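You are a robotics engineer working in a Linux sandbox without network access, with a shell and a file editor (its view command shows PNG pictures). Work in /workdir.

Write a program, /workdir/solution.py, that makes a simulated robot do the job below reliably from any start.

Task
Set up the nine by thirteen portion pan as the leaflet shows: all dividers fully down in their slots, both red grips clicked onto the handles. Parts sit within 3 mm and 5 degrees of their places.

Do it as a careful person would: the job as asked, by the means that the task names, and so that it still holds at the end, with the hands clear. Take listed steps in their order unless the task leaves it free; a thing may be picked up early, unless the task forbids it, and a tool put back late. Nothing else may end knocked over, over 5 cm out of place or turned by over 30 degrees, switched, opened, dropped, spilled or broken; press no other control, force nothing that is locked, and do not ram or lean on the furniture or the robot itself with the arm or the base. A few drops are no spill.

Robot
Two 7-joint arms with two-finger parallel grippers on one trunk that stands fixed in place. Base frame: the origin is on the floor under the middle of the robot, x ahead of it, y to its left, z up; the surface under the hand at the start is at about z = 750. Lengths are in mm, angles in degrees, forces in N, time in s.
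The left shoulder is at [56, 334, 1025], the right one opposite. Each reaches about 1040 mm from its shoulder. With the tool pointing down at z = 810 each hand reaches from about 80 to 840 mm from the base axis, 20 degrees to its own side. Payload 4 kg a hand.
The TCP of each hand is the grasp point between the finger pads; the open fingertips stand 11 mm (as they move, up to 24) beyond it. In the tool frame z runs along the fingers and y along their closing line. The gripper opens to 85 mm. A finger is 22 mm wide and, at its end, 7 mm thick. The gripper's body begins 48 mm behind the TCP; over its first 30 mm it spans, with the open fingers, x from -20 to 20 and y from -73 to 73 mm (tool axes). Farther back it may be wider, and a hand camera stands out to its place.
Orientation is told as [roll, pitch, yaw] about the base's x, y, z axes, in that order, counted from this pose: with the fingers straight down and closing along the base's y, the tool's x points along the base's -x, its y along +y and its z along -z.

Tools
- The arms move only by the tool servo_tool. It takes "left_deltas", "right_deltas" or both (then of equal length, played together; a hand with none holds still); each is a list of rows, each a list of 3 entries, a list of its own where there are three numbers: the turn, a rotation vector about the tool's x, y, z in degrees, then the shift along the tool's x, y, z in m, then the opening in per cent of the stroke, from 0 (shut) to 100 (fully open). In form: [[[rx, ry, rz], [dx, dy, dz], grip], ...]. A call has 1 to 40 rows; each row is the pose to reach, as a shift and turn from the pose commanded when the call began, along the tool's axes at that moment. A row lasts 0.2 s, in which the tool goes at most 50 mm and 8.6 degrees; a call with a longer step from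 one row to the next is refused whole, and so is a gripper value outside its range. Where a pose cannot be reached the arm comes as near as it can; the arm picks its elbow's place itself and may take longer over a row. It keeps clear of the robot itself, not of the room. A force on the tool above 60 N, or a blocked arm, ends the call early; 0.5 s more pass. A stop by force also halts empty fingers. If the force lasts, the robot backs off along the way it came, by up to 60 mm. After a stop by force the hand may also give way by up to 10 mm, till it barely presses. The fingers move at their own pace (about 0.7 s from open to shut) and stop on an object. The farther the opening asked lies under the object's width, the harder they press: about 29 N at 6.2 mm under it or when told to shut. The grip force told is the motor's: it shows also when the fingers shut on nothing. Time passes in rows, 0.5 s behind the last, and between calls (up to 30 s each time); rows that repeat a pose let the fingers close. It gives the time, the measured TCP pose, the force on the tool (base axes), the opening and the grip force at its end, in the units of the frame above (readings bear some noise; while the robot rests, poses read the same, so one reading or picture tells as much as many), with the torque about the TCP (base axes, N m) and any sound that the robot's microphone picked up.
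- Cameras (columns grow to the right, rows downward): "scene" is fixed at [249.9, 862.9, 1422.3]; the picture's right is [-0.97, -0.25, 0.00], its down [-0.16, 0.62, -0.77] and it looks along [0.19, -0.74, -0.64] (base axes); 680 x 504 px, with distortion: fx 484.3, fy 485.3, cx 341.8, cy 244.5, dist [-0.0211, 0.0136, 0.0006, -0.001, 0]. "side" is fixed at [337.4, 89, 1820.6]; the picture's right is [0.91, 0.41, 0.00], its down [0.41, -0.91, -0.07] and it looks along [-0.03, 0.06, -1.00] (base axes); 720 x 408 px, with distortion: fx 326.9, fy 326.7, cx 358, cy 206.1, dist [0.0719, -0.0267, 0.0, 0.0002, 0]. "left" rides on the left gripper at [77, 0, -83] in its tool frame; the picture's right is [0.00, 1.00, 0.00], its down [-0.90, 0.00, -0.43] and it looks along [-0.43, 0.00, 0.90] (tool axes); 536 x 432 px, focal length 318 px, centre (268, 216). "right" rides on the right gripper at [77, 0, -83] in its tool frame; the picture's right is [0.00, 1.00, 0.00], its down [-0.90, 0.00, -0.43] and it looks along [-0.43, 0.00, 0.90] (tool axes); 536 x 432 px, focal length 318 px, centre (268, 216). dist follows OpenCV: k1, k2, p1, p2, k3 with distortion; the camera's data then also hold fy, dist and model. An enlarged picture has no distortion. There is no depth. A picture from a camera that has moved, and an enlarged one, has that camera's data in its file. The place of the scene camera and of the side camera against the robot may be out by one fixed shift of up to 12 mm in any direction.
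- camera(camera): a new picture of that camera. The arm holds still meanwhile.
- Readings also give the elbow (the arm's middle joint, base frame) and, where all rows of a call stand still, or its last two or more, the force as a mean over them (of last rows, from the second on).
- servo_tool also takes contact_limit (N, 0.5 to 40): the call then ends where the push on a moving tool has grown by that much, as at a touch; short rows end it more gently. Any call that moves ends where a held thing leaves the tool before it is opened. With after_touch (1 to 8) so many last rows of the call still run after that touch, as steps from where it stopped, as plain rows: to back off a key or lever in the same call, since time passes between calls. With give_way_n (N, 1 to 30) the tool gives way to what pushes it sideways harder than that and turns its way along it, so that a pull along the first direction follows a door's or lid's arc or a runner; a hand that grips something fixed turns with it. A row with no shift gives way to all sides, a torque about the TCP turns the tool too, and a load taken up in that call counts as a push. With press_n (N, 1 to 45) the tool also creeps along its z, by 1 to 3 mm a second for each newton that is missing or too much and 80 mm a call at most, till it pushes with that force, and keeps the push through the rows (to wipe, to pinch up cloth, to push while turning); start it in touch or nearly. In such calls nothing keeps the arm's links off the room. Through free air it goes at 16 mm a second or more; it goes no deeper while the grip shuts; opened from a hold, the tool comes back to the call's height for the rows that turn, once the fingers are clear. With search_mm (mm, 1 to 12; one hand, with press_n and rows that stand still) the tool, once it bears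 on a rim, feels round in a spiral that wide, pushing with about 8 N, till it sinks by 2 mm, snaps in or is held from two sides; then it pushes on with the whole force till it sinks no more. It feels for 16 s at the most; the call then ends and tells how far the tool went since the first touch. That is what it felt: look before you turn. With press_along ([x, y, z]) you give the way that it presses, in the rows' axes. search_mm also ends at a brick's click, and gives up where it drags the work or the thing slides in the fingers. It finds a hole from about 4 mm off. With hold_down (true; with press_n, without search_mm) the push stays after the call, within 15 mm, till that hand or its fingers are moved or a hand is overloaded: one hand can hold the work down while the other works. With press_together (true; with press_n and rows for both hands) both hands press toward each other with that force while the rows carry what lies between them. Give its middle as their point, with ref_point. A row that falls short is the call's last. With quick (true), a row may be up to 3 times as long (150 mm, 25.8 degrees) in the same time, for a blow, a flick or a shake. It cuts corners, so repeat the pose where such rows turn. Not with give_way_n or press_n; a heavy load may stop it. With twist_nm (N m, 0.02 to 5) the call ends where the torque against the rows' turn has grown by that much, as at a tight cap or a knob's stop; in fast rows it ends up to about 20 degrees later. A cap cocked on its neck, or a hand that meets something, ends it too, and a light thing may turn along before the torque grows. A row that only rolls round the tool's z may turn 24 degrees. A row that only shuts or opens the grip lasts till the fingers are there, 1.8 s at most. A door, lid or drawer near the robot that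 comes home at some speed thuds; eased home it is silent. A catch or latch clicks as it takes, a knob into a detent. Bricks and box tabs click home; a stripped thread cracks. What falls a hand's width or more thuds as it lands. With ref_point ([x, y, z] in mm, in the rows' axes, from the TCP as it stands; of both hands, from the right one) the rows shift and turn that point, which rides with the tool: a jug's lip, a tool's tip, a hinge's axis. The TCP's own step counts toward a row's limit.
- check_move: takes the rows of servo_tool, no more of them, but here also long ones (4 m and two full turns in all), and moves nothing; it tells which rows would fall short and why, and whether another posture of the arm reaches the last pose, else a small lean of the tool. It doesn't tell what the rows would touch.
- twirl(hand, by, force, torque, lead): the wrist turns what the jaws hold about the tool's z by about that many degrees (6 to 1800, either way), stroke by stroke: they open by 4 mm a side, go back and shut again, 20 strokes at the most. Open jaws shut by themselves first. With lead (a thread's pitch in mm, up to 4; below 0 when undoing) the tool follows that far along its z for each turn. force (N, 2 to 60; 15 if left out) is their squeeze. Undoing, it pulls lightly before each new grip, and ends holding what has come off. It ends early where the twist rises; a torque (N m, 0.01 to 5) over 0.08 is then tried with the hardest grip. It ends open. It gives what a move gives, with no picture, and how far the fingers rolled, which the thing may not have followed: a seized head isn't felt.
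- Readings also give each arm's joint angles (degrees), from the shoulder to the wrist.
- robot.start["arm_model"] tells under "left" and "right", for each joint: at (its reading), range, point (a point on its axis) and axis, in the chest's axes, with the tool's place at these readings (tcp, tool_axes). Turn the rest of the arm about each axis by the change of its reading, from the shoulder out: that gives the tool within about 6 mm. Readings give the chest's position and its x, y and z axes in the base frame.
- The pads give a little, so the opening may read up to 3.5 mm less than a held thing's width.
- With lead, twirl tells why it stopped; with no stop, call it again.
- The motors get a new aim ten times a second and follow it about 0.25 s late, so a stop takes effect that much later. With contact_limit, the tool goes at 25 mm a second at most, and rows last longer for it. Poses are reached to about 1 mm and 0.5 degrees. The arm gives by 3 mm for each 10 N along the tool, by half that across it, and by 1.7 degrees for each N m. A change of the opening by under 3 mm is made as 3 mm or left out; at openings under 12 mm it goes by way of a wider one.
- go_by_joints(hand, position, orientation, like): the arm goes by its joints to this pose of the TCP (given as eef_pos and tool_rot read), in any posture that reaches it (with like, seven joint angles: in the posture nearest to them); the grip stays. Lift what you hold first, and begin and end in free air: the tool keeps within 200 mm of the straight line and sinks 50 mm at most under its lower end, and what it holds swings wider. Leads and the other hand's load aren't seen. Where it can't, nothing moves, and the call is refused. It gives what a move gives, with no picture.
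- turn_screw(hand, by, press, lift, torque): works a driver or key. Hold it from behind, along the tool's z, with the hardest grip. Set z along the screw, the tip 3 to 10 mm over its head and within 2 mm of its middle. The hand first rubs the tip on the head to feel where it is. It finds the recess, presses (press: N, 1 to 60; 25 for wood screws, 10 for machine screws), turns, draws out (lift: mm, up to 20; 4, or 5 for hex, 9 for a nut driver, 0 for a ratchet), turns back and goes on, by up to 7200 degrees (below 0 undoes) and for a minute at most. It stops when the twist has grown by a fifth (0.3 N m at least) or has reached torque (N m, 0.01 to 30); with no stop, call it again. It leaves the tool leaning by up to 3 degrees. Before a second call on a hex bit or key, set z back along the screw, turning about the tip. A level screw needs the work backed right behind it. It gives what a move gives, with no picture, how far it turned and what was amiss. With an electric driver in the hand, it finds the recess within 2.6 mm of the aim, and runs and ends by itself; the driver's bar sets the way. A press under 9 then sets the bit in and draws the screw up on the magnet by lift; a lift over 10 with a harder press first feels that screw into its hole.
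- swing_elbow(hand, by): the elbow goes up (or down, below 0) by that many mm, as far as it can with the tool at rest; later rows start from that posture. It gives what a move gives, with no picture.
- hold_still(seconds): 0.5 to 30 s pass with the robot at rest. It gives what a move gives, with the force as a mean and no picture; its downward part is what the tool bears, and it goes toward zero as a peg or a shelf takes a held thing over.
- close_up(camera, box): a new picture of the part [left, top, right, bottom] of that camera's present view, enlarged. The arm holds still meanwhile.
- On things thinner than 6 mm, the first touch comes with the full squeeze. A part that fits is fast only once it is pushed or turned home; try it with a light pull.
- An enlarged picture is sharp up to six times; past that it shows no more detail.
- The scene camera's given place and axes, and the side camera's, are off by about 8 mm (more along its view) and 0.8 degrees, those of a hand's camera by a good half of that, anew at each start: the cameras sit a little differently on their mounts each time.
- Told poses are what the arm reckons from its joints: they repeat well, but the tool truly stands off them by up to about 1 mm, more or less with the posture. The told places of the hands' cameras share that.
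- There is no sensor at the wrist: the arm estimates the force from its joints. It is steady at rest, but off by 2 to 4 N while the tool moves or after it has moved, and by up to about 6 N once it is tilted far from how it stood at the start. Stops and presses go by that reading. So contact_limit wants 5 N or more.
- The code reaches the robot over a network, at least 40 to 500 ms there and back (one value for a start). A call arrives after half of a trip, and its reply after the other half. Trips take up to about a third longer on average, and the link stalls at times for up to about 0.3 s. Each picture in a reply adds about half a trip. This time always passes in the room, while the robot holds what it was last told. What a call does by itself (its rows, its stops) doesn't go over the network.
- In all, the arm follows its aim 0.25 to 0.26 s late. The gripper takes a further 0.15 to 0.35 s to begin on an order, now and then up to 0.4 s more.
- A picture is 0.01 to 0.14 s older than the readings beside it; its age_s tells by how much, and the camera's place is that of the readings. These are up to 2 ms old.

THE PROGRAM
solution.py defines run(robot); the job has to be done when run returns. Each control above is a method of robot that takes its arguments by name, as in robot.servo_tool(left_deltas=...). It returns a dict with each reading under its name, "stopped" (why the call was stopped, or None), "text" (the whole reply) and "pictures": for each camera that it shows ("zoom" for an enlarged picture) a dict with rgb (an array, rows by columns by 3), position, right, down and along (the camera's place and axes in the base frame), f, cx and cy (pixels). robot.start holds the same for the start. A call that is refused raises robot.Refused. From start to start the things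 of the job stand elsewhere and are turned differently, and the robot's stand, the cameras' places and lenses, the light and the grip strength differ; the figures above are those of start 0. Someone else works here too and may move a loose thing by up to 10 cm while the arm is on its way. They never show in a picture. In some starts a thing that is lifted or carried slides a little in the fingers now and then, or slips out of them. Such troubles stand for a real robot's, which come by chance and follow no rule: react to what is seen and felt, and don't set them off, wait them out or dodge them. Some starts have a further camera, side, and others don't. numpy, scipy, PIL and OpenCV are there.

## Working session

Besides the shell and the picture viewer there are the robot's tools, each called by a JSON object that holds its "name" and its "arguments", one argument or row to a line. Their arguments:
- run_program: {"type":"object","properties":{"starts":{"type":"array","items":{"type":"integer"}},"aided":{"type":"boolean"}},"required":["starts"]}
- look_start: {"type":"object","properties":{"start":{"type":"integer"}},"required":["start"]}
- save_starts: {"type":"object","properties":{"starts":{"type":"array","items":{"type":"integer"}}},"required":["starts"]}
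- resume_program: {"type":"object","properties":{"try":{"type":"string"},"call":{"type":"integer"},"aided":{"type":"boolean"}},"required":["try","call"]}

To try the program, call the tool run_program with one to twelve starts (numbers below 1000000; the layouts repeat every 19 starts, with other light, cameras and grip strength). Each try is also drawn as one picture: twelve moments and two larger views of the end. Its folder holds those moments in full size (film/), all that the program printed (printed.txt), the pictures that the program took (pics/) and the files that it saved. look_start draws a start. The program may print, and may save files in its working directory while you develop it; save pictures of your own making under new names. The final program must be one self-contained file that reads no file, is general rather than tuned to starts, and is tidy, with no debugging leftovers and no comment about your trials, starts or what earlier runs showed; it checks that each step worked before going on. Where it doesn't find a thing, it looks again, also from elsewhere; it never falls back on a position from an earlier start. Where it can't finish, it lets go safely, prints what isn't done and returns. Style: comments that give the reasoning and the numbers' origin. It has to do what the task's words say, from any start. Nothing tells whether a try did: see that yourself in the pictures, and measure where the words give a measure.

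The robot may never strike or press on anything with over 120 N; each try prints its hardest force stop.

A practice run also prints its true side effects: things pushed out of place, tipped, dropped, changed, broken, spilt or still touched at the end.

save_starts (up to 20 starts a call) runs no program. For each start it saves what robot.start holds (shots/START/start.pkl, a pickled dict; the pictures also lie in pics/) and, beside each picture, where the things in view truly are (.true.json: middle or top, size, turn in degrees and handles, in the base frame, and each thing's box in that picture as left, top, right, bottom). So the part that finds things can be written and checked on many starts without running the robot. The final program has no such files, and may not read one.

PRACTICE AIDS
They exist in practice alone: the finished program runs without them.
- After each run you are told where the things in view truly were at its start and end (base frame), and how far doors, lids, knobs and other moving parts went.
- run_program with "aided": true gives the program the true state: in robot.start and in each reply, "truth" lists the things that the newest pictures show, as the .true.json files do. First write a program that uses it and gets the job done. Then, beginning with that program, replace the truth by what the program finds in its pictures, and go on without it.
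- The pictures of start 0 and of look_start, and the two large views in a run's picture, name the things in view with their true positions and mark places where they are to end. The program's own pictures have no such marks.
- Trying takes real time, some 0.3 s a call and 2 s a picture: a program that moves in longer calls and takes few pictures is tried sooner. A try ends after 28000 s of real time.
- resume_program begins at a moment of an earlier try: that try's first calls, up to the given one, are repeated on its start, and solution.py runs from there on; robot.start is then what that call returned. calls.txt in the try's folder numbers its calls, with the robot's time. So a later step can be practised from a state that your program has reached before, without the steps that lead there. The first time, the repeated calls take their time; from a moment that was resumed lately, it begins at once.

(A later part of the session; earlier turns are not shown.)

```bash
cd /workdir && cat src/c_view.py src/d_plates.py src/d_seek.py
```

```text
# ---------------------------------------------------------------- pictures

class View:
    """A hand camera's picture, with the camera's place.

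    hand.lens corrects the told camera: a shift and a turn in its own axes, and
    the focal length in per cent.
    """

    def __init__(self, picture, hand):
        self.hand = hand
        self.rgb = picture["rgb"].astype(np.float32)
        axes = np.array([picture["right"], picture["down"], picture["along"]]).T
        self.told = frame(picture["position"], Rotation.from_matrix(axes).as_matrix())
        self.f = picture["f"]
        self.centre = np.array([picture["cx"], picture["cy"]]) - 0.5  # pixel middles are whole numbers here
        self.size = np.array(self.rgb.shape[1::-1])
        self.warmth = self.rgb[..., 0] - self.rgb[..., 2]  # wood is warm, pan and steel are not
        # Edge strengths are taken on the root of the brightness, which evens out the grain.
        root = cv2.GaussianBlur(np.sqrt(self.rgb + 4), (0, 0), 0.8)
        self.slopes = np.dstack([cv2.Sobel(root, -1, 1, 0, scale=1 / 8), cv2.Sobel(root, -1, 0, 1, scale=1 / 8)])
        self.open = np.ones(self.rgb.shape[:2], np.uint8)
        self.hide(hand, 6)

    def cover(self, corners):
        """Takes what a convex thing with these corners covers out of the picture."""
        local = put(inv(self.camera()), corners)
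        if local[:, 2].max() > 5:
            pixels = self.centre + self.f * local[:, :2] / np.maximum(local[:, 2:], 5)
            hull = cv2.convexHull(np.clip(pixels, -2e4, 2e4).astype(np.int32))
            cv2.fillConvexPoly(self.open, hull, 0)
            cv2.polylines(self.open, [hull], True, 0, 7)
        return self

    def hide(self, hand, count=None):
        for piece in gripper_pieces(hand.width)[:count]:
            self.cover(put(hand.pose, piece))
        return self

    def without(self, corners):
        view = copy.copy(self)
        view.open = self.open.copy()
        return view.cover(corners)

    def without_edges(self, boxes):
        """A copy without the long edges of these boxes, given by their corners."""
        view = copy.copy(self)
        view.open = self.open.copy()
        for corners in boxes:
            pixels = np.clip(np.rint(self.pixels(corners)), -2e4, 2e4).astype(int).tolist()
            for i, j in itertools.product(range(8), (1, 2, 4)):
                if i & j and norm(corners[i] - corners[i - j]) > 80:
                    cv2.line(view.open, pixels[i], pixels[i - j], 0, 3)
        return view

    def camera(self, lens=None):
        return nudged(shifted(self.told, self.hand.offset), self.hand.lens if lens is None else lens)

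    @property
    def eye(self):
        return self.camera()[:3, 3]

    def focal(self, lens=None):
        return self.f * (1 + (self.hand.lens if lens is None else lens)[6] / 100)

    def pixels(self, points, lens=None):
        local = put(inv(self.camera(lens)), points)
        return self.centre + self.focal(lens) * local[..., :2] / np.maximum(local[..., 2:], 1)

    def rays(self, pixels):
        flat = (np.asarray(pixels) - self.centre) / self.focal()
        return unit(np.concatenate([flat, np.ones_like(flat[..., :1])], -1) @ self.camera()[:3, :3].T)

    def on_level(self, pixels, z):
        rays = self.rays(pixels)
        return self.eye + rays * ((z - self.eye[2]) / np.minimum(rays[..., 2:], -1e-3))

    def shows(self, pixels):
        inside = ((pixels > 2) & (pixels < self.size - 3)).all(-1)
        u, v = np.moveaxis(np.clip(pixels + 0.5, 0, self.size - 1).astype(int), -1, 0)
        return inside & (self.open[v, u] > 0)

    def normals(self, points, tangents):
        """The pixels of points on edges, and unit vectors across these edges in the picture."""
        pixels = self.pixels(points)
        along = unit(self.pixels(points + tangents) - pixels)
        return pixels, np.stack([along[..., 1], -along[..., 0]], -1)

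    def from_above(self, image, origin, shape, scale, z):
        """The image redrawn as a map of the level z (rows along x), and where that map is valid."""
        grid = np.stack(np.meshgrid(np.arange(shape[0]), np.arange(shape[1]), [0], indexing="ij"), -1)[:, :, 0]
        pixels = self.pixels(grid * scale + [origin[0], origin[1], z])
        return sample(image, pixels), self.shows(pixels)


def sample(image, pixels):
    """The image's values at any array of pixel places, interpolated."""
    flat = pixels.reshape(-1, 2).astype(np.float32)
    rows = np.concatenate([flat, np.zeros((-len(flat) % 1024, 2), np.float32)]).reshape(-1, 1024, 2)
    values = cv2.remap(image, rows, None, cv2.INTER_LINEAR, borderMode=cv2.BORDER_REPLICATE)
    return values.reshape(-1, *image.shape[2:])[:len(flat)].reshape(*pixels.shape[:-1], *image.shape[2:])


def peaks(profiles, offsets):
    """Place and height of each row's maximum; the height is 0 where that lies at the row's end."""
    rows, best = np.arange(len(profiles)), profiles.argmax(1)
    k = np.clip(best, 1, len(offsets) - 2)
    a, b, c = profiles[rows, k - 1], profiles[rows, k], profiles[rows, k + 1]
    place = offsets[k] + (offsets[1] - offsets[0]) * np.clip(0.5 * (a - c) / np.minimum(a - 2 * b + c, -1e-9), -1, 1)
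    return place, np.where(k == best, b, 0)


# ---------------------------------------------------------------- the pan

def rim_samples():
    """Points on the rim's middle line and the outward direction at each, in the pan's frame."""
    points, outward = [], []
    for axis, side in itertools.product((0, 1), (-1, 1)):
        reach = RIM[1 - axis] - 14  # short of the rounded corners
        for along in np.linspace(-reach, reach, int(reach / 3)):
            outward.append(np.eye(3)[axis] * side)
            points.append(outward[-1] * RIM[axis] + np.eye(3)[1 - axis] * along + UP * (RIM_TOP - 1.5))
    return np.array(points), np.array(outward)


RIM_POINTS, RIM_OUTWARD = rim_samples()


class RimEdges:
    """Where a picture shows the step from the dark pan to the wood, near the rim of a guessed pose."""

    def __init__(self, view, pan, reach):
        eye = put(inv(pan), view.eye)
        tangents = np.cross(UP, RIM_OUTWARD)
        # The rim is round, so its outline lies beside its middle line, square to the line of sight.
        aside = unit(np.cross(tangents, eye - RIM_POINTS))
        points = RIM_POINTS + 1.3 * aside
        pixels, normals = view.normals(put(pan, points), tangents @ pan[:3, :3].T)
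        normals *= np.sign(((view.pixels(put(pan, points + aside)) - pixels) * normals).sum(1))[:, None]
        offsets = np.arange(-reach - 3, reach + 3.01, 0.5)
        along = np.stack([-normals[:, 1], normals[:, 0]], 1)[:, None, None] * np.arange(-2, 3)[:, None]
        places = pixels[:, None, None] + offsets[:, None, None] * normals[:, None, None] + along
        rise = ndimage.gaussian_filter1d(sample(view.warmth, places).mean(2), 1.5, axis=1, order=1) * 2
        place, height = peaks(rise[:, 6:-6], offsets[6:-6])
        # A wall that is seen from outside mirrors the wood and has no such step.
        expected = view.shows(pixels) & (((eye - RIM_POINTS) * RIM_OUTWARD).sum(1) < 25)
        found = expected & (height > 3)
        self.view, self.expected = view, expected.sum()
        self.points, self.outward = points[found], RIM_OUTWARD[found]
        self.pixels, self.normals = (pixels + place[:, None] * normals)[found], normals[found]

    def misses(self, pan, lens=None):
        return ((self.view.pixels(put(pan, self.points), lens) - self.pixels) * self.normals).sum(1)


def slid(pose, d):
    """The pose moved by d = (x, y, yaw) in its own level."""
    return pose @ level([d[0], d[1], 0], d[2])


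def solve(residuals, count):
    return least_squares(residuals, np.zeros(count), loss="soft_l1", f_scale=0.3, max_nfev=12).x


def fit_pan(view, guess, reach=8):
    """The pan's pose in this picture, or None if its rim is not near the guess."""
    pan = guess
    for span in (reach, 3, 2):
        edges = RimEdges(view, pan, span)
        if len(edges.points) < 20:
            return None
        # A side that is not in view leaves the guess as it is.
        pan = slid(pan, solve(lambda d: np.r_[edges.misses(slid(pan, d)), 0.15 * d], 3))
    good = np.abs(RimEdges(view, pan, 2).misses(pan)) < 0.7
    return pan if good.sum() > max(20, 0.4 * edges.expected) else None


def search_pan(view):
    """A rough pose of the pan: the rectangle of its size that is cool inside and warm all round."""
    scale, origin, shape = 3.0, np.array([100.0, -600.0]), (290, 420)
    hue = view.warmth / (view.rgb[..., 0] + view.rgb[..., 2] + 20)
    warm, valid = view.from_above(np.clip(hue, 0.05, 0.25) / 0.2, origin, shape, scale, BOARD_Z + RIM_TOP)
    best = (0.0, None)
    for yaw in range(-60, 61, 2):
        sides = []
        for outward in (X, -X, Y, -Y):
            middle = RIM_POINTS[RIM_OUTWARD @ outward > 0][::2]
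            steps = np.zeros(shape, np.float32)
            pad = 80
            padded, seen = np.pad(warm, pad), np.pad(valid, pad)
            for point in middle:
                (a, b), (c, d) = (np.rint((turn(UP * yaw) @ (point + outward * k))[:2] / scale).astype(int) + pad
                                  for k in (7, -5))
                outer, inner = np.s_[a:a + shape[0], b:b + shape[1]], np.s_[c:c + shape[0], d:d + shape[1]]
                steps += (padded[outer] - padded[inner]) * (seen[outer] & seen[inner])
            sides.append(steps / len(middle))
        score = np.sort(sides, 0)[1:3].mean(0) + np.mean(sides, 0)  # one side may be hidden
        if score.max() > best[0]:
            cell = np.unravel_index(score.argmax(), shape)
            best = (score.max(), level([*(origin + scale * np.array(cell)), BOARD_Z], yaw))
    return best[1] if best[0] > 0.6 else None


def calibrate(hand, views, pan):
    """Fits the hand's lens to several views of the rim, and returns the pan's pose.

    The priors: the mount is off by some 5 mm and 0.5 degrees, and each single
    reading of the arm by some 0.3 mm and 0.06 degrees.
    """
    mount = 0.3 / np.array([3, 3, 8, 0.5, 0.5, 0.5, 0.3])
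    reading = 0.3 / np.array([0.3, 0.3, 0.3, 0.06, 0.06, 0.06])
    own = np.zeros((len(views), 6))
    for reach in (16, 10, 5, 3, 3):
        edges = [RimEdges(view, pan, reach) for view in views]

        def residuals(d):
            lens, each = hand.lens + d[3:10], own + d[10:].reshape(-1, 6)
            misses = [e.misses(slid(pan, d), lens + np.r_[extra, 0]) for e, extra in zip(edges, each)]
            return np.concatenate(misses + [mount * lens, (reading * each).ravel()])

        d = solve(residuals, 10 + own.size)
        pan, hand.lens, own = slid(pan, d), hand.lens + d[3:10], own + d[10:].reshape(-1, 6)
    if any(fit_pan(view, pan, 3) is None for view in views):
        raise Trouble(f"the {hand.name} camera's views of the pan do not agree")
    return pan


# ---------------------------------------------------------------- the dividers
# The dividers mirror what is round them, so only their edges can be relied on.

def variants(pose, steps):
    """The pose, nudged by each row of steps."""
    moves = np.tile(np.eye(4), (len(steps), 1, 1))
    moves[:, :3, 3] = steps[:, :3]
    moves[:, :3, :3] = Rotation.from_rotvec(steps[:, 3:], degrees=True).as_matrix()
    return pose @ moves


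def edge_strength(view, pixels, along):
    """0 to 1: how plainly an edge runs through each pixel in that direction; grain gives about 0.1."""
    slopes = sample(view.slopes, pixels)
    across = norm(slopes[..., :3] * along[..., 1:] - slopes[..., 3:] * along[..., :1])
    other = norm(slopes[..., :3] * along[..., :1] + slopes[..., 3:] * along[..., 1:])
    clear = np.maximum(across - other, 0)
    return clear / (clear + 0.3)


def broadside(poses, view):
    """0 to 1: how much of its face each divider shows; seen edge-on, its outline is a single line."""
    facing = np.abs((unit(view.eye - poses[:, :3, 3]) * poses[:, :3, 1]).sum(1))
    return np.clip(facing / 0.3 - 0.3, 0, 1)[:, None]


def outline_support(kind, poses, view, chosen):
    """For each pose and chosen point of the outline: the edge strength there, and its weight."""
    local = (inv(view.camera()) @ poses).astype(np.float32)
    R, t = local[:, :3, :3].transpose(0, 2, 1), local[:, None, :3, 3]
    outward = kind.outward[chosen].astype(np.float32)
    points = kind.points[chosen].astype(np.float32) @ R + t
    tangents = np.cross(outward, Y).astype(np.float32) @ R
    to_face = -HALF_THICK * R[:, 1:2] * np.sign((R[:, 1:2] * t).sum(-1, keepdims=True))
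    along = unit(tangents[..., :2] * points[..., 2:] - points[..., :2] * tangents[..., 2:])
    near, far = (np.float32(view.focal()) * p[..., :2] / np.maximum(p[..., 2:], 1) + view.centre.astype(np.float32)
                 for p in (points + to_face, points - to_face))
    # Where the 2 mm rim of the sheet faces the camera, it shows a second edge.
    rim_shows = ((outward @ R) * points).sum(-1) < 0
    strength = edge_strength(view, near, along)
    strength = np.where(rim_shows, (strength + edge_strength(view, far, along)) / 2, strength)
    return strength, view.shows(near) * np.where(kind.lengthwise[chosen], 1, broadside(poses, view))


def match(kind, poses, views, chosen=None):
    """How well the outline fits the views at each pose; the long and the cross edges count alike."""
    if chosen is None:
        return (match(kind, poses, views, kind.lengthwise) + match(kind, poses, views, ~kind.lengthwise)) / 2
    scores = []
    for first in range(0, len(poses), 2000):
        found = [outline_support(kind, poses[first:first + 2000], view, chosen) for view in views]
        total = sum((strength * seen).sum(1) for strength, seen in found)
        count = sum(seen.sum(1) for _, seen in found)
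        scores.append(total / np.maximum(count, 0.4 * len(kind.points[chosen]) * len(views)))
    return np.concatenate(scores)


def refine(kind, pose, views, spread, rounds=10, count=120):
    """Climbs to the best match near the pose; spread is the first step size in its six freedoms."""
    random = np.random.default_rng(0)
    middle, cloud = np.zeros(6), random.normal(size=(count, 6)) * spread
    for _ in range(rounds):
        steps = middle + cloud
        steps[0] = middle
        # Of equal matches, the one nearer to the given pose wins.
        scores = match(kind, variants(pose, steps), views) - 0.002 * ((steps / np.maximum(spread, 1e-6)) ** 2).sum(1)
        best = steps[np.argsort(-scores)[:count // 8]]
        cloud = random.normal(size=(count, len(best))) @ (best - middle) / np.sqrt(len(best))
        middle = best.mean(0)
    pose = nudged(pose, middle)
    return pose, match(kind, pose[None], views)[0]


def polish(kind, pose, views, doubt, chosen=slice(None)):
    """Fits the outline to the edges within two pixels; doubt is how far the pose may be off."""
    points, outward, d = kind.points[chosen], kind.outward[chosen], np.zeros(6)
    offsets = span(-2.5, 2.5, 0.25)
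    for _ in range(3):
        at, edges = nudged(pose, d), []
        for view in views:
            eye = put(inv(at), view.eye)
            face, rim_shows = Y * HALF_THICK * np.sign(eye[1]), ((eye - points) * outward).sum(1) > 0
            local = np.r_[points + face, points[rim_shows] - face]
            tangents = np.cross(np.r_[outward, outward[rim_shows]], Y)
            pixels, normals = view.normals(put(at, local), tangents @ at[:3, :3].T)
            slopes = sample(view.slopes, pixels[:, None] + offsets[:, None] * normals[:, None])
            across = norm(slopes[..., :3] * normals[:, None, :1] + slopes[..., 3:] * normals[:, None, 1:])
            place, height = peaks(across * np.exp(-offsets ** 2 / 12), offsets)
            weight = view.shows(pixels) * np.clip(height - 0.15, 0, 0.6) / 0.6
            edges.append((view, local, pixels + place[:, None] * normals, normals, weight))

        def residuals(step):
            moved = nudged(pose, d + step)
            return np.concatenate([((view.pixels(put(moved, local)) - pixels) * normals).sum(1) * weight
                                   for view, local, pixels, normals, weight in edges] + [0.6 * (d + step) / doubt])

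        d = d + least_squares(residuals, np.zeros(6), loss="cauchy", f_scale=0.5, max_nfev=8).x
    return nudged(pose, d)


def leaders(steps, scores, apart, count):
    """Indices of the best steps that differ from each other by more than apart."""
    chosen = []
    for k in np.argsort(-scores)[:4000]:
        if all((np.abs(steps[k] - steps[j]) > apart).any() for j in chosen):
            chosen.append(k)
            if len(chosen) == count:
                break
    return chosen


def fit_in_plane(kind, guess, views, slide=8, sink=10, pivot=6):
    """A divider whose plane is known, as in the fingers or in a slot: its pose and the match."""
    swing = np.degrees(0.8 / kind.half)  # moves the ends by less than a pixel
    steps = grid([0], [0], span(-sink, sink, 0.7), [0], span(-pivot, pivot, swing), [0])
    scores = match(kind, variants(guess, steps), views, kind.lengthwise)
    tries, chosen = [], slice(None) if slide else kind.lengthwise
    for k in leaders(steps, scores, [1, 1, 2, 1, 3 * swing, 1], 6):
        poses = variants(nudged(guess, steps[k]), grid(span(-slide, slide, 0.5), *[[0]] * 5))
        totals = match(kind, poses, views, None if slide else chosen)
        tries.append((totals.max(), poses[totals.argmax()]))
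    tries.sort(key=lambda item: -item[0])
    fits = np.array([polish(kind, pose, views, np.array([2, 0.5, 2, 0.3, 1, 0.05]), chosen) for _, pose in tries[:3]])
    scores = match(kind, fits, views, None if slide else chosen)
    return fits[scores.argmax()], scores.max()


def standing(view, kind, pan):
    """Poses of the dividers of this kind that stand upright outside the pan, nearest to it first.

    From above, their top edges mirror the ceiling: thin lines that are much bluer than the wood.
    """
    size = 620
    origin = view.on_level(view.centre, RACK_TOP)[:2] - size / 2
    cool = cv2.GaussianBlur(view.rgb[..., 2] - 0.5 * view.rgb[..., 0], (0, 0), 0.6)  # about 0 on wood
    ridge = cv2.morphologyEx(cool, cv2.MORPH_TOPHAT, np.ones((7, 7), np.uint8))
    lines, valid = view.from_above(np.clip(ridge / 16 - 0.3, 0, 1), origin, (size, size), 1.0, RACK_TOP)
    lines *= valid
    outline = put(pan, np.array([[1, 1, 0], [1, -1, 0], [-1, -1, 0], [-1, 1, 0]]) * [RIM[0] + 8, RIM[1] + 8, 0])
    cv2.fillConvexPoly(lines, np.rint(outline[:, 1::-1] - origin[::-1]).astype(np.int32), 0)
    end, found = int(kind.half) - 2, []
    for yaw in span(-40, 40, 0.8):
        turned = cv2.warpAffine(lines, cv2.getRotationMatrix2D((size / 2, size / 2), -yaw, 1), (size, size))
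        # The line has to be there all along, and to stop at both ends.
        whole, piece = cv2.blur(turned, (3, 2 * end + 1)), cv2.blur(turned, (3, 21))
        ends = [np.roll(piece, s * (end - 10), 0) - np.roll(piece, s * (end + 11), 0) for s in (-1, 1)]
        score = np.minimum(np.minimum(*ends), whole) * 0.5 + (sum(ends) + 2 * whole) / 8
        best = score.max(0)
        for column in np.flatnonzero((best > 0.62) & (best == ndimage.maximum_filter1d(best, 15))):
            place = turn(UP * yaw) @ [score[:, column].argmax() - size / 2, column - size / 2, 0]
            found.append((best[column], level(place + [*(origin + size / 2), RACK_TOP - HALF_HEIGHT], yaw)))
    poses = []
    for _, pose in sorted(found, key=lambda item: -item[0]):
        if all(abs(put(inv(other), pose[:3, 3])[1]) > 12 for other in poses):
            poses.append(pose)
    return sorted(poses, key=lambda pose: abs(put(inv(pose), pan[:3, 3])[1]))


def segments(view):
    """The straight edges in a picture, as the rays through their two ends."""
    root = np.sqrt(view.rgb + 4)
    images = (root.mean(2) * 15.5, np.clip(100 + 30 * (root[..., 0] - root[..., 2]), 0, 255))
    found = [cv2.createLineSegmentDetector().detect(image.astype(np.uint8))[0] for image in images]
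    ends = np.concatenate([np.zeros((0, 2, 2))] + [lines.reshape(-1, 2, 2) for lines in found if lines is not None])
    return view.rays(ends[(norm(ends[:, 0] - ends[:, 1]) > 28) & view.shows(ends.mean(1))])


def edges_in_space(views, near):
    """Middles and directions of the lines near this point that two of the views have in common."""
    lines = []
    for (first, rays), (second, others) in itertools.combinations([(view, segments(view)) for view in views], 2):
        # Each edge and its camera span a plane; the ends of the one are carried onto the plane of the other.
        planes, other_planes = (unit(np.cross(r[:, 0], r[:, 1])) for r in (rays, others))
        i, j = np.nonzero(np.abs(planes @ other_planes.T) < np.cos(np.radians(12)))
        depths = (other_planes[j] @ (second.eye - first.eye))[:, None] / (rays[i] * other_planes[j, None]).sum(-1)
        ends = first.eye + rays[i] * depths[..., None]
        along = unit(others[j, 1] - others[j, 0])[:, None]
        here, there = (np.sort((r * along).sum(-1), 1) for r in (unit(ends - second.eye), others[j]))
        shared = np.minimum(here[:, 1], there[:, 1]) - np.maximum(here[:, 0], there[:, 0])
        good = ((shared * FOCAL > 20) & (depths > 0).all(1) & (norm(ends.mean(1) - near) < 300)
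                & (ends[..., 2] > TABLE_Z - 5).all(1) & (np.abs(ends[..., 2] - near[2]) < 130).all(1))
        lines.append(np.stack([ends.mean(1), unit(ends[:, 1] - ends[:, 0])], 1)[good])
    return np.concatenate(lines)


def line_support(views, middles, directions, places, weights):
    """The mean edge strength at these places along each line; the views count with their weights."""
    points = (middles[:, None] + directions[:, None] * places[:, None]).astype(np.float32)
    total, count = 0, 0
    for view, weight in zip(views, weights):
        pixels = view.pixels(points)
        seen = view.shows(pixels) * weight
        total, count = total + seen * edge_strength(view, pixels, unit(np.gradient(pixels, axis=1))), count + seen
    return total / np.maximum(count, 0.6 * len(views))


def long_edges(kind, views, near):
    """Edges as long as the divider: each one's strength and a pose with x along it, the plainest first."""
    middles, directions = edges_in_space(views, near).transpose(1, 0, 2)
    places = span(-2.4, 2.4, 1 / 15) * kind.half
    support = line_support(views, middles, directions, places, np.ones(len(views)))
    # The edges of board and table run on past both ends.
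    window = np.r_[[-0.025] * 6, 0, [1 / 31] * 31, 0, [-0.025] * 6]
    support = ndimage.correlate1d(support, window, 1, mode="constant")
    middles, scores = middles + directions * places[support.argmax(1), None], support.max(1)
    edges = []
    while scores.size and scores.max() > 0.2 and len(edges) < 30:
        k = scores.argmax()
        across = unit(np.cross(UP + 0.01 * Y, directions[k]))
        edges.append((scores[k], frame(middles[k], np.array([directions[k], across, np.cross(directions[k], across)]).T)))
        ends = middles[:, None] + directions[:, None] * [[-60], [60]] - middles[k]
        scores = scores * (norm(np.cross(ends, directions[k])).max(1) > 3.5)
    return edges


def seek_divider(kind, plain_views, rough, known):
    """The pose of a divider that lies in any way near the rough one, and its match.

    The edges of the known boxes are left out, for a wall of the pan looks much like a divider.
    """
    views = [view.without_edges(known) for view in plain_views]
    sheets, rolls = [], span(0, 358.5, 1.5)
    for strength, edge in long_edges(kind, views, rough[:3, 3]):
        # The other long edge lies anywhere round the first, but not under the table.
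        poses = variants(edge, grid([0], [0], [0], rolls, [0], [0])) @ frame(UP * HALF_HEIGHT)
        others = poses[:, :3, 3] + poses[:, :3, 2] * HALF_HEIGHT
        second = line_support(views, others, poses[:, :3, 0], np.linspace(-1, 1, 31) * kind.half,
                              [broadside(poses, view) for view in views]).mean(1) * (others[:, 2] > TABLE_Z - 5)
        sheets += [(strength + 0.5 * second[k], poses[k]) for k in leaders(rolls[:, None], second, 7, 6)]
    tries = []
    for _, sheet in sorted(sheets, key=lambda item: -item[0])[:50]:
        # The ends and notches are slid along both.
        poses = variants(sheet, grid(span(-50, 50, 1), [0], [0], (0, 180), [0], [0]))
        pose = poses[match(kind, poses, views, ~kind.lengthwise).argmax()]
        tries.append((match(kind, pose[None], views)[0], pose))
    spread = np.array([1, 1, 1, 2, 0.4, 0.4])
    fits = [refine(kind, pose, views, spread, 7, 80) for _, pose in sorted(tries, key=lambda item: -item[0])[:8]]
    pose, score = max(fits + [(rough, 0)], key=lambda fit: fit[1])
    return polish(kind, pose, plain_views, spread / 2), score
```

```bash
cd /workdir && cat src/e_grips.py src/f_plan.py
```

```text
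# ---------------------------------------------------------------- the red grips

def is_red(rgb):
    """Green over red is under 0.33 on a grip, and over 0.55 on wood and floor."""
    return rgb[..., 1:].max(-1) < 0.46 * rgb[..., 0] - 3


@functools.lru_cache(8)
def red_patches(view):
    """Outlines (pixels) of the red patches, each set onto the steepest change of colour."""
    rgb = cv2.GaussianBlur(view.rgb, (0, 0), 0.8)
    redness = np.sqrt(rgb[..., 0] + 4) - np.sqrt(rgb[..., 1] + 4)
    red = cv2.morphologyEx(is_red(rgb).astype(np.uint8), cv2.MORPH_OPEN, np.ones((3, 3), np.uint8))
    patches, offsets = [], span(-3.5, 3.5, 0.5)
    for outline in cv2.findContours(red, cv2.RETR_EXTERNAL, cv2.CHAIN_APPROX_NONE)[0]:
        if len(outline) > 30:
            pixels = outline[:, 0].astype(float)
            outward = unit(np.roll(pixels, 3, 0) - np.roll(pixels, -3, 0))[:, ::-1] * [1, -1]
            profiles = sample(redness, pixels[:, None] + offsets[:, None] * outward[:, None])
            patches.append(pixels + peaks(-np.gradient(profiles, axis=1), offsets)[0][:, None] * outward)
    return patches


def red_places(view, pan):
    """Rough poses of the grip-sized red patches round the pan, the largest first."""
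    found = []
    for outline in red_patches(view):
        points = view.on_level(outline, BOARD_Z + 25)
        middle = points.mean(0)
        area = cv2.contourArea(points[:, :2].astype(np.float32))
        x, y, _ = put(inv(pan), middle)
        # The leaflet behind the pan has red drawings, and there are red things beyond the board.
        if 350 < area < 4500 and -330 < x < 150 and abs(y) < 470:
            along = np.linalg.svd(points - middle, full_matrices=False)[2][0]
            found.append((area, level([*middle[:2], BOARD_Z + GRIP.size[2]], bearing(along))))
    return [pose for _, pose in sorted(found, key=lambda item: -item[0])]


def outside(corners, pixels):
    """How far each pixel lies outside the convex hull of the corners; below 0 inside."""
    corners = corners[cv2.convexHull(corners.astype(np.float32), returnPoints=False)[:, 0]]
    normals = unit(np.roll(corners, -1, 0) - corners)[:, ::-1] * [1, -1]
    return (pixels @ normals.T - (corners * normals).sum(1)).max(1)


def outside_grip(view, pose, pixels):
    """How far (mm) each pixel lies outside the red of a grip at this pose; its channel may look red or black."""
    distance = np.min([outside(view.pixels(put(pose, piece)), pixels) for piece in GRIP_PIECES], 0)
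    eye = put(inv(pose), view.eye)
    for facing, corners in GRIP_MOUTHS:
        if (eye - corners[0]) @ facing > 5:
            distance = np.maximum(distance, -np.maximum(outside(view.pixels(put(pose, corners)), pixels), 0))
    return distance * norm(eye) / view.focal()


def grip_outline(view, guess, reach):
    """Outline pixels of the patches that come within reach (mm) of the guessed grip, except at the fingers."""
    patches = [pixels for pixels in red_patches(view) if np.median(outside_grip(view, guess, pixels)) < reach]
    pixels = np.concatenate(patches + [np.zeros((0, 2))])
    pixels = pixels[view.shows(pixels)]
    return pixels[::len(pixels) // 200 + 1]


def fit_grip(guess, views, doubt, reach=8):
    """The grip's pose from its red outline, and the share of that outline which it explains."""
    outlines = [(view, grip_outline(view, guess, reach)) for view in views]
    if sum(len(pixels) for _, pixels in outlines) < 40:
        return guess, 0

    def misses(d):
        return np.concatenate([outside_grip(view, nudged(guess, d), pixels) for view, pixels in outlines])

    def residuals(d):
        # An outline inside the grip's own may just be the edge of something in front of it.
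        miss = misses(d)
        return np.r_[np.where(miss > 0, miss, -np.log1p(np.abs(miss))), 0.5 * d / doubt]

    d = np.zeros(6)
    for loss, scale in (("soft_l1", 1.0), ("cauchy", 0.4)):
        d = least_squares(residuals, d, loss=loss, f_scale=scale, max_nfev=20).x
    return nudged(guess, d), np.exp(-(misses(d) / 0.8) ** 2).mean()


def channel_contrast(pose, views):
    """How plainly the views show the channel where this pose has it, on the grip's end faces."""
    mouth = grid([0], both(0, 1.6), (-7, -5.5, -4, -2.5))
    solid = np.r_[grid([0], both(0, 2, 4), (4.5, 6.5)), grid([0], both(6, 7.5), (-5, -2, 1))]
    total = 0
    for view, end in itertools.product(views, (-45 * X, 45 * X)):
        pixels = [view.pixels(put(pose, points + end)) for points in (mouth, solid)]
        facing = unit(put(inv(pose), view.eye) - end) @ unit(end)
        if facing > 0.25 and all(view.shows(part).all() for part in pixels):
            inner, outer = (np.sqrt(sample(cv2.blur(view.rgb, (3, 3)), part) + 4) for part in pixels)
            colour = np.median(outer, 0)
            total += facing * np.log((norm(inner - colour).mean() + 0.2) / (norm(outer - colour).mean() + 0.2))
    return total


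def seek_grip(views, near):
    """The pose of a grip that lies in any way near this point, and the share of the outline that it explains."""
    squares, sums, planes = np.eye(3) * 1e-3, near * 1e-3, [UP * 0.1]
    for view in views:
        pixels = grip_outline(view, frame(near), 30)
        if len(pixels) > 30:
            # Its middle lies on the ray through the patch's middle, its length in the plane of the patch's length.
            middle = pixels.mean(0)
            ray, aside = view.rays([middle, middle + 50 * np.linalg.svd(pixels - middle, full_matrices=False)[2][0]])
            square = np.eye(3) - np.outer(ray, ray)
            squares, sums = squares + square, sums + square @ view.eye
            planes.append(unit(np.cross(ray, aside)))
    along = np.linalg.svd(np.array(planes))[2][-1]
    across = unit(np.cross(UP + 0.01 * X, along))
    guess = frame(np.linalg.solve(squares, sums), np.array([along, across, np.cross(along, across)]).T)
    doubt = np.array([8, 8, 8, 20, 10, 10])
    rough = max((fit_grip(guess @ frame(R=turn(X * roll)), views, doubt, 15) for roll in range(0, 360, 45)),
                key=lambda fit: fit[1])[0]
    # Its section is nearly square, so it takes the channel to tell which side is up.
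    fits = [fit_grip(rough @ frame(R=turn(X * roll)), views, doubt) for roll in range(0, 360, 90)]
    print("rolls", [(round(pose[2, 2], 1), round(share, 2), round(channel_contrast(pose, views), 2)) for pose, share in fits])  # DEV
    return max(fits, key=lambda fit: fit[1] + channel_contrast(fit[0], views) + 0.5 * (fit[0][2, 2] > 0.8))


# ---------------------------------------------------------------- where there is room

def block(pose, middle, half):
    """The corners of a box, given in the pose's frame."""
    return put(pose, grid(*[(-v, v) for v in half]) + middle)


def pan_blocks(pan):
    """Floor, walls and the pairs of ribs that make the slots."""
    blocks = [block(pan, [0, 0, PAN_FLOOR / 2], [*RIM, PAN_FLOOR / 2])]
    for s in (-1, 1):
        blocks += [block(pan, [s * RIM[0], 0, RIM_TOP / 2], [1.5, RIM[1], RIM_TOP / 2]),
                   block(pan, [0, s * RIM[1], RIM_TOP / 2], [RIM[0], 1.5, RIM_TOP / 2])]
        blocks += [block(pan, [x, s * (RIM[1] - 4.5), 23], [4.5, 3.5, 23]) for x in LONG_AT]
        blocks += [block(pan, [s * (RIM[0] - 4.5), y, 23], [3.5, 4.5, 23]) for y in SHORT_AT]
    return blocks


def handle_blocks(pan):
    reach = (HANDLE_Y - RIM[1]) / 2
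    return ([block(pan, [0, y, HANDLE_Z], [HANDLE_HALF + 3, 3, 3]) for y in both(HANDLE_Y)] +
            [block(pan, [x, y, HANDLE_Z], [3, reach, 3]) for x, y in grid(both(HANDLE_HALF), both(RIM[1] + reach))])


def rack_blocks(kind, last):
    """The rack's 8 mm base and its two rows of posts, from the pose of its outermost divider.

    last's y axis points along the rack, towards the pan.
    """
    half = (len(kind.slots) - 1) * kind.pitch / 2
    return [block(last, [0, half, -27], [95, half + 15, 4])] + [
        block(last, [x, k * kind.pitch, -20], [6, 7, 11]) for x in both(85) for k in range(len(kind.slots))]


class Ground:
    """How high things stand, on a 1 mm grid in the pan's frame."""

    CORNER, SHAPE = np.array([-450, -650]), (900, 1300)

    def __init__(self, pan, blocks, floor=BOARD_Z):
        self.pan = pan
        # The leaflet leans back at 54 degrees, from 150 mm behind the pan's middle at the nearest.
        leaflet = np.clip(TABLE_Z + 1.37 * (np.arange(self.SHAPE[0]) + self.CORNER[0] - 150), floor, TABLE_Z + 265)
        self.solid = np.maximum(self.tops(pan_blocks(pan) + blocks), leaflet[:, None].astype(np.float32))
        self.height = np.maximum(self.solid, self.tops(handle_blocks(pan)))
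        self.tight, self.wide = (cv2.dilate(self.height, np.ones((size, size), np.uint8)) for size in (5, 13))

    def tops(self, blocks):
        height = np.zeros(self.SHAPE, np.float32)
        for corners in sorted(blocks, key=lambda corners: corners[:, 2].max()):
            cv2.fillConvexPoly(height, cv2.convexHull(self.cells(corners)[:, ::-1].copy()), corners[:, 2].max())
        return height

    def cells(self, points):
        cells = np.rint(put(inv(self.pan), points)[..., :2] - self.CORNER)
        return np.clip(cells, 0, np.array(self.SHAPE) - 1).astype(np.int32)

    def over(self, points, height=None):
        """How high the points are over what is under them."""
        cells = self.cells(points)
        return points[..., 2] - (self.height if height is None else height)[cells[..., 0], cells[..., 1]]

    def clashes(self, points):
        """How many of a part's points lie in something; under the handles there is room."""
        under = (points[..., 2] < BOARD_Z + HANDLE_Z - 6) & (self.over(points, self.solid) > -2.5)
        return ((self.over(points) < -2.5) & ~under).sum(-1)

    def risk(self, poses, widths):
        """A cost for the gripper at these poses and openings: 0 with 6 mm to spare, inf with under 2."""
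        points = np.concatenate([put(T, gripper_skin(round(width))) for T, width in zip(poses, widths)])
        points = points[points[:, 2] < TABLE_Z + 270]
        if self.over(points, self.tight).min() < 0:
            return np.inf
        return 12.0 * (self.over(points, self.wide).min() < 0)


def apart(first, first_width, second, second_width):
    """The least distance between two grippers, as the second one comes in along its fingers."""
    skin = gripper_skin(round(second_width))
    points = np.concatenate([put(inv(first) @ backed(second, back), skin) for back in (0, 20, 45)])
    return gripper_tree(round(first_width)).query(points, distance_upper_bound=20)[0].min()


@functools.lru_cache(None)
def gripper_tree(width):
    return cKDTree(gripper_skin(width))


# ---------------------------------------------------------------- choosing a hold

HAND_OVER_COST = 100.0


def seat_costs(hand, kind, seat, ground, holds=None):
    """For each hold with which this hand can put the part in: a cost, and the seat (end for end or not)."""
    found = {}
    for hold, end in itertools.product(kind.holds if holds is None else holds, (seat, seat @ HALF_TURN)):
        tool = end @ hold.pose
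        if hold.roll == 0 and tilt(tool[:3, 2]) < 31:
            strain = hand.strain(np.array([tool, shifted(tool, UP * 80)])).max()
            if strain < 15:
                cost = (5 * strain + 0.03 * abs(hand.roll(tool)) + 0.3 * abs(hold.lean) + 40 * (hold.along / kind.half) ** 2
                        + ground.risk([shifted(tool, UP * 1.5)], [hold.opening]))
                if cost < np.inf:
                    found.setdefault(hold, []).append((cost, end))
    return found


def next_hold(tool, width, finals):
    """The cheapest of the final holds that leaves room for a gripper at tool (in the part's frame), and its cost."""
    along = (tool[:3, 3] + tool[:3, 2] * 15)[0]
    costs = {hold: min(cost for cost, _ in ways) + 25 - hold.depth for hold, ways in finals.items()}
    for hold in sorted(costs, key=costs.get):
        if abs(hold.along - along) > 32 and apart(tool, width + 14, hold.pose, hold.opening + 6) > 9:
            return hold, costs[hold]
    return None, HAND_OVER_COST


class Grasp:
    """A hold, taken skew by some degrees about the part's length; the part rights itself in the fingers."""

    def __init__(self, hand, hold, skew):
        self.hand, self.hold, self.skew = hand, hold, skew
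        swing = frame(hold.middle) @ frame(R=turn(X * skew)) @ frame(-hold.middle)
        slant = abs(np.sin(np.radians(skew)))
        # A pinch has to reach down to the lower edge; other holds open wider instead.
        self.pose = backed(swing @ hold.pose, -HALF_HEIGHT * slant * hold.pinch)
        self.opening = hold.opening + hold.depth * slant * (not hold.pinch)


def upright_skew(part):
    """The skew that sets a tool upright."""
    return wrap(-np.degrees(np.arctan2(part[2, 1], part[2, 2])), 90)


def grasp_risk(grasp, tool, ground):
    # The tips of a shallow pinch are meant to touch down.
    low = backed(tool, 3) if grasp.hold.depth < 3 else tool
    return ground.risk([low, low, backed(tool, 25), backed(tool, 60)], [grasp.hold.width] + [grasp.opening] * 3)


def choose_grasp(hands, kind, part, seat, ground, tried=()):
    """The easiest way to take the part, counting what it then takes to put it in; None if there is none."""
    finals = {hand: seat_costs(hand, kind, seat, ground) for hand in (hands[0], hands[0].other)}
    giver = hands[0].other if hands[0].other.load else None
    spare = functools.lru_cache(None)(lambda hand, hold: next_hold(hold.pose, hold.width, finals[hand])[1])
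    upright = upright_skew(part)
    skews = both(0, 15, 30, 45) + ([upright] if abs(upright) > 2 else [])
    options = []
    for hand, skew in itertools.product(hands, skews):
        grasps = [Grasp(hand, hold, skew) for hold in kind.holds
                  if (not hold.pinch or abs(skew) < 31) and tilt((part @ hold.pose)[:3, 2]) < 125]
        tools = part @ np.array([grasp.pose for grasp in grasps])
        strains = np.max([hand.strain(T) for T in (tools, backed(tools, 60), frame(UP * 70) @ tools)], 0)
        for grasp, tool, strain, slant in zip(grasps, tools, strains, tilt(tools[:, :3, 2])):
            if strain < 15 and slant < (100 if giver else 65):
                hold = grasp.hold
                cost = (5 * strain + 0.03 * abs(hand.roll(tool)) + 0.005 * slant ** 2 + 0.03 * skew ** 2
                        + (0.8 if hold.pinch else 0.1) * abs(hold.along) + 0.2 * abs(hold.lean) - hold.depth
                        + 0.03 * abs(tool[1, 3] - hand.shoulder[1])
                        + 25 * sum(gap(tool, before)[0] < 10 and gap(tool, before)[1] < 10 for before in tried))
                ways = [cost + 0.2 * gap(part, end)[1] for cost, end in finals[hand].get(hold, [])]
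                options.append((cost + min(ways + [HAND_OVER_COST]), bool(ways), grasp, tool))
    best = (np.inf, None)
    for cost, final, grasp, tool in sorted(options, key=lambda option: option[0]):
        if cost > best[0]:
            break
        hand, hold = grasp.hand, grasp.hold
        cost += grasp_risk(grasp, tool, ground)
        if cost < best[0] and giver and apart(giver.pose, giver.width + 14, tool, grasp.opening) < 6:
            continue
        if cost < best[0] and not final:
            cost += spare(hand.other, hold)
        best = min(best, (cost, grasp), key=lambda option: option[0])
    return best[1]


def way_out(hand, ground):
    """The shifts that bring the hand's part to where it can go straight up, as it may lie under a handle."""
    points, skin = put(hand.pose @ hand.held, hand.load.cloud), put(hand.pose, gripper_skin(round(hand.width)))

    def cost(stops):
        way = path([frame()] + [frame(stop) for stop in stops + [stops[-1] + UP * 60]], 4, 1)
        shifts = np.array([T[:3, 3] for T in way])[:, None]
        knocks = (ground.over(skin[skin[:, 2] < RACK_TOP] + shifts) < -3).any()
        return max(0, ground.clashes(points + shifts).max() - ground.clashes(points)) + 50 * knocks + 0.02 * norm(stops[-1])

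    if cost([np.zeros(3)]) < 1:
        return []
    # The heights are those that clear the board, a rack's base and its posts.
    return min(([UP * height, UP * height + distance * slid(ground.pan, [0, 0, way])[:3, 0]]
                for height, distance, way in grid((3, 12, 27), (0, 15, 25, 40, 60), range(0, 360, 45))), key=cost)


def choose_drag(hands, kind, part, ground):
    """For a part that can't be taken: a hand, its pose and opening to press on it, and the shift into the open."""
    heading, points = level(part[:3, 3], bearing(part[:3, 0])), put(part, kind.cloud)
    grasps = [Grasp(None, hold, skew) for hold in kind.holds for skew in {0, round(upright_skew(part))}
              if hold.lean == 0 and abs(hold.along) < 27 and hold.depth < 16]
    grasps = [grasp for grasp in grasps if tilt((part @ grasp.pose)[:3, 2]) < 35]
    drags = []
    for way in range(0, 360, 30):
        for distance in span(4, 200, 4):
            shift = slid(heading, [0, 0, way])[:3, 0] * distance
            # The board ends 230 mm before the pan's middle.
            if ground.clashes(points + shift) > ground.clashes(points) + 4 or put(inv(ground.pan), part[:3, 3] + shift)[0] < -205:
                break
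            risk = min([grasp_risk(grasp, shifted(part @ grasp.pose, shift), ground) for grasp in grasps] + [100])
            # If no place within a straight line is open, a long drag at least gives a new outlook.
            drags.append((4 * risk + distance if risk < 100 else 700 - distance, shift))
            if risk == 0:
                break
    presses = []
    for hand, along, across, yaw, lean, width in itertools.product(
            hands, both(0, 0.15, 0.3, 0.5, 0.7), both(0, 0.45), (90, -90), both(0, 15), (30, 0)):
        tips = put(part, [along * kind.half, 0, across * kind.size[2]])
        R = heading[:3, :3] @ pointing(yaw, lean)
        tool = frame(tips + UP * (kind.size[1] + 3 + FINGER_HALF * abs(R[2, 0])) - R[:, 2] * tip_length(width), R)
        cost = (5 * hand.strain(tool) + 0.03 * abs(hand.roll(tool)) + 40 * abs(along) + 30 * abs(across) + abs(lean)
                + 15 * (width == 0) + 0.03 * abs(tool[1, 3] - hand.shoulder[1]))
        presses.append((cost, hand, tool, width))
    presses = [press for press in sorted(presses, key=lambda press: press[0])
               if press[0] < 150 and ground.risk([press[2]], [press[3]]) < np.inf]
    for _, shift in sorted(drags, key=lambda drag: drag[0]):
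        for _, hand, tool, width in presses:
            way = path([tool, shifted(tool, shift)], 8, 1)
            if hand.strain(way[-1]) < 15 and ground.risk(way, [width] * len(way)) < np.inf:
                return hand, tool, width, shift
    raise Trouble(f"the {kind.name} can't be taken where it lies")


def meeting(giver, hold, ground):
    """The giver's pose, low over the pan, in which the other hand can take the part with this hold."""
    taker, options = giver.other, []
    for x, y, yaw, roll in grid((-80, -30, 0), (-50, 0, 50), span(0, 330, 30), span(0, 345, 15)):
        part = ground.pan @ level([x, y, 0], yaw) @ frame(R=turn(X * roll))
        giving, taking = part @ inv(giver.held), part @ hold.pose
        slants = tilt(np.array([giving[:3, 2], taking[:3, 2]]))
        if slants.max() < 95:
            corners = np.r_[put(part, giver.load.corners), put(giving, HAND_CORNERS), put(taking, HAND_CORNERS)]
            lift = frame(UP * (CARRY_Z + 10 - corners[:, 2].min()))
            giving, taking = lift @ giving, lift @ taking
            cost = (5 * (giver.strain(giving) + taker.strain(np.array([taking, backed(taking, 90)])).max())
                    + 0.005 * slants @ slants + 0.2 * abs(wrap(yaw, 180)) + 0.1 * abs(x) + 0.05 * gap(giving, giver.aim)[1]
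                    + 0.05 * (abs(giver.roll(giving)) + abs(taker.roll(taking))))
            options.append((cost, giving, taking))
    for cost, giving, taking in sorted(options, key=lambda option: option[0])[:40]:
        if (taker.room([backed(taking, 90)], giving) > 22 and ground.risk([giving, backed(taking, 90)], [60, 30]) == 0
                and giver.can_reach(giver.way_to(giving))):
            return giving, taking
    raise Trouble("the hands can't meet to pass the part")


def viewpoints(hand, target, distance, wishes, ground):
    """Tool poses from which the camera sees the target from about the wished directions, in a handy order."""
    # The target shows 10 degrees over the picture's middle, clear of the fingers.
    above, places = eye_pose(UP * distance, 0, 10), []
    theirs, radii = hand.other.balls()
    for slant, azimuth in [(0, 0)] + grid((15, 30, 42, 54), span(0, 340, 20)).tolist():
        swing = turn(turn(UP * azimuth) @ Y * slant)
        sight = target + np.outer(span(30, distance, 4), swing @ UP)
        hidden = ground.over(sight).min() < 0 or (norm(sight[:, None] - theirs[2:22]) - radii[2:22]).min() < 5
        poses = np.array([frame(target, swing @ turn(UP * spin)) @ above for spin in range(0, 360, 30)])
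        leaning_back = (hand.to_elbow(poses)[:, :2] * unit(hand.to_wrist(poses)[:, :2])).sum(1) < 20
        costs = (3 * hand.strain(poses) + 0.06 * np.abs(hand.roll(poses)) + 0.002 * tilt(poses[:, :3, 2]) ** 2
                 + 6 * leaning_back + 25 * hidden)
        for k in np.argsort(costs)[:5]:
            clear = ground.over(put(poses[k], HAND_CORNERS)).min() > 50
            if costs[k] < 60 and clear and (not hand.other.load or hand.room([poses[k]]) > 30):
                places.append((costs[k], swing @ UP, poses[k]))
                break
    chosen = []
    for wish in wishes:
        if places:
            _, direction, pose = min(places, key=lambda place: place[0] + np.degrees(norm(place[1] - unit(wish))))
            places = [place for place in places if np.degrees(norm(place[1] - direction)) > 18]
            chosen.append(pose)
    return min(itertools.permutations(chosen),
               key=lambda order: sum(gap(a, b)[1] for a, b in zip((hand.aim,) + order, order)))
```

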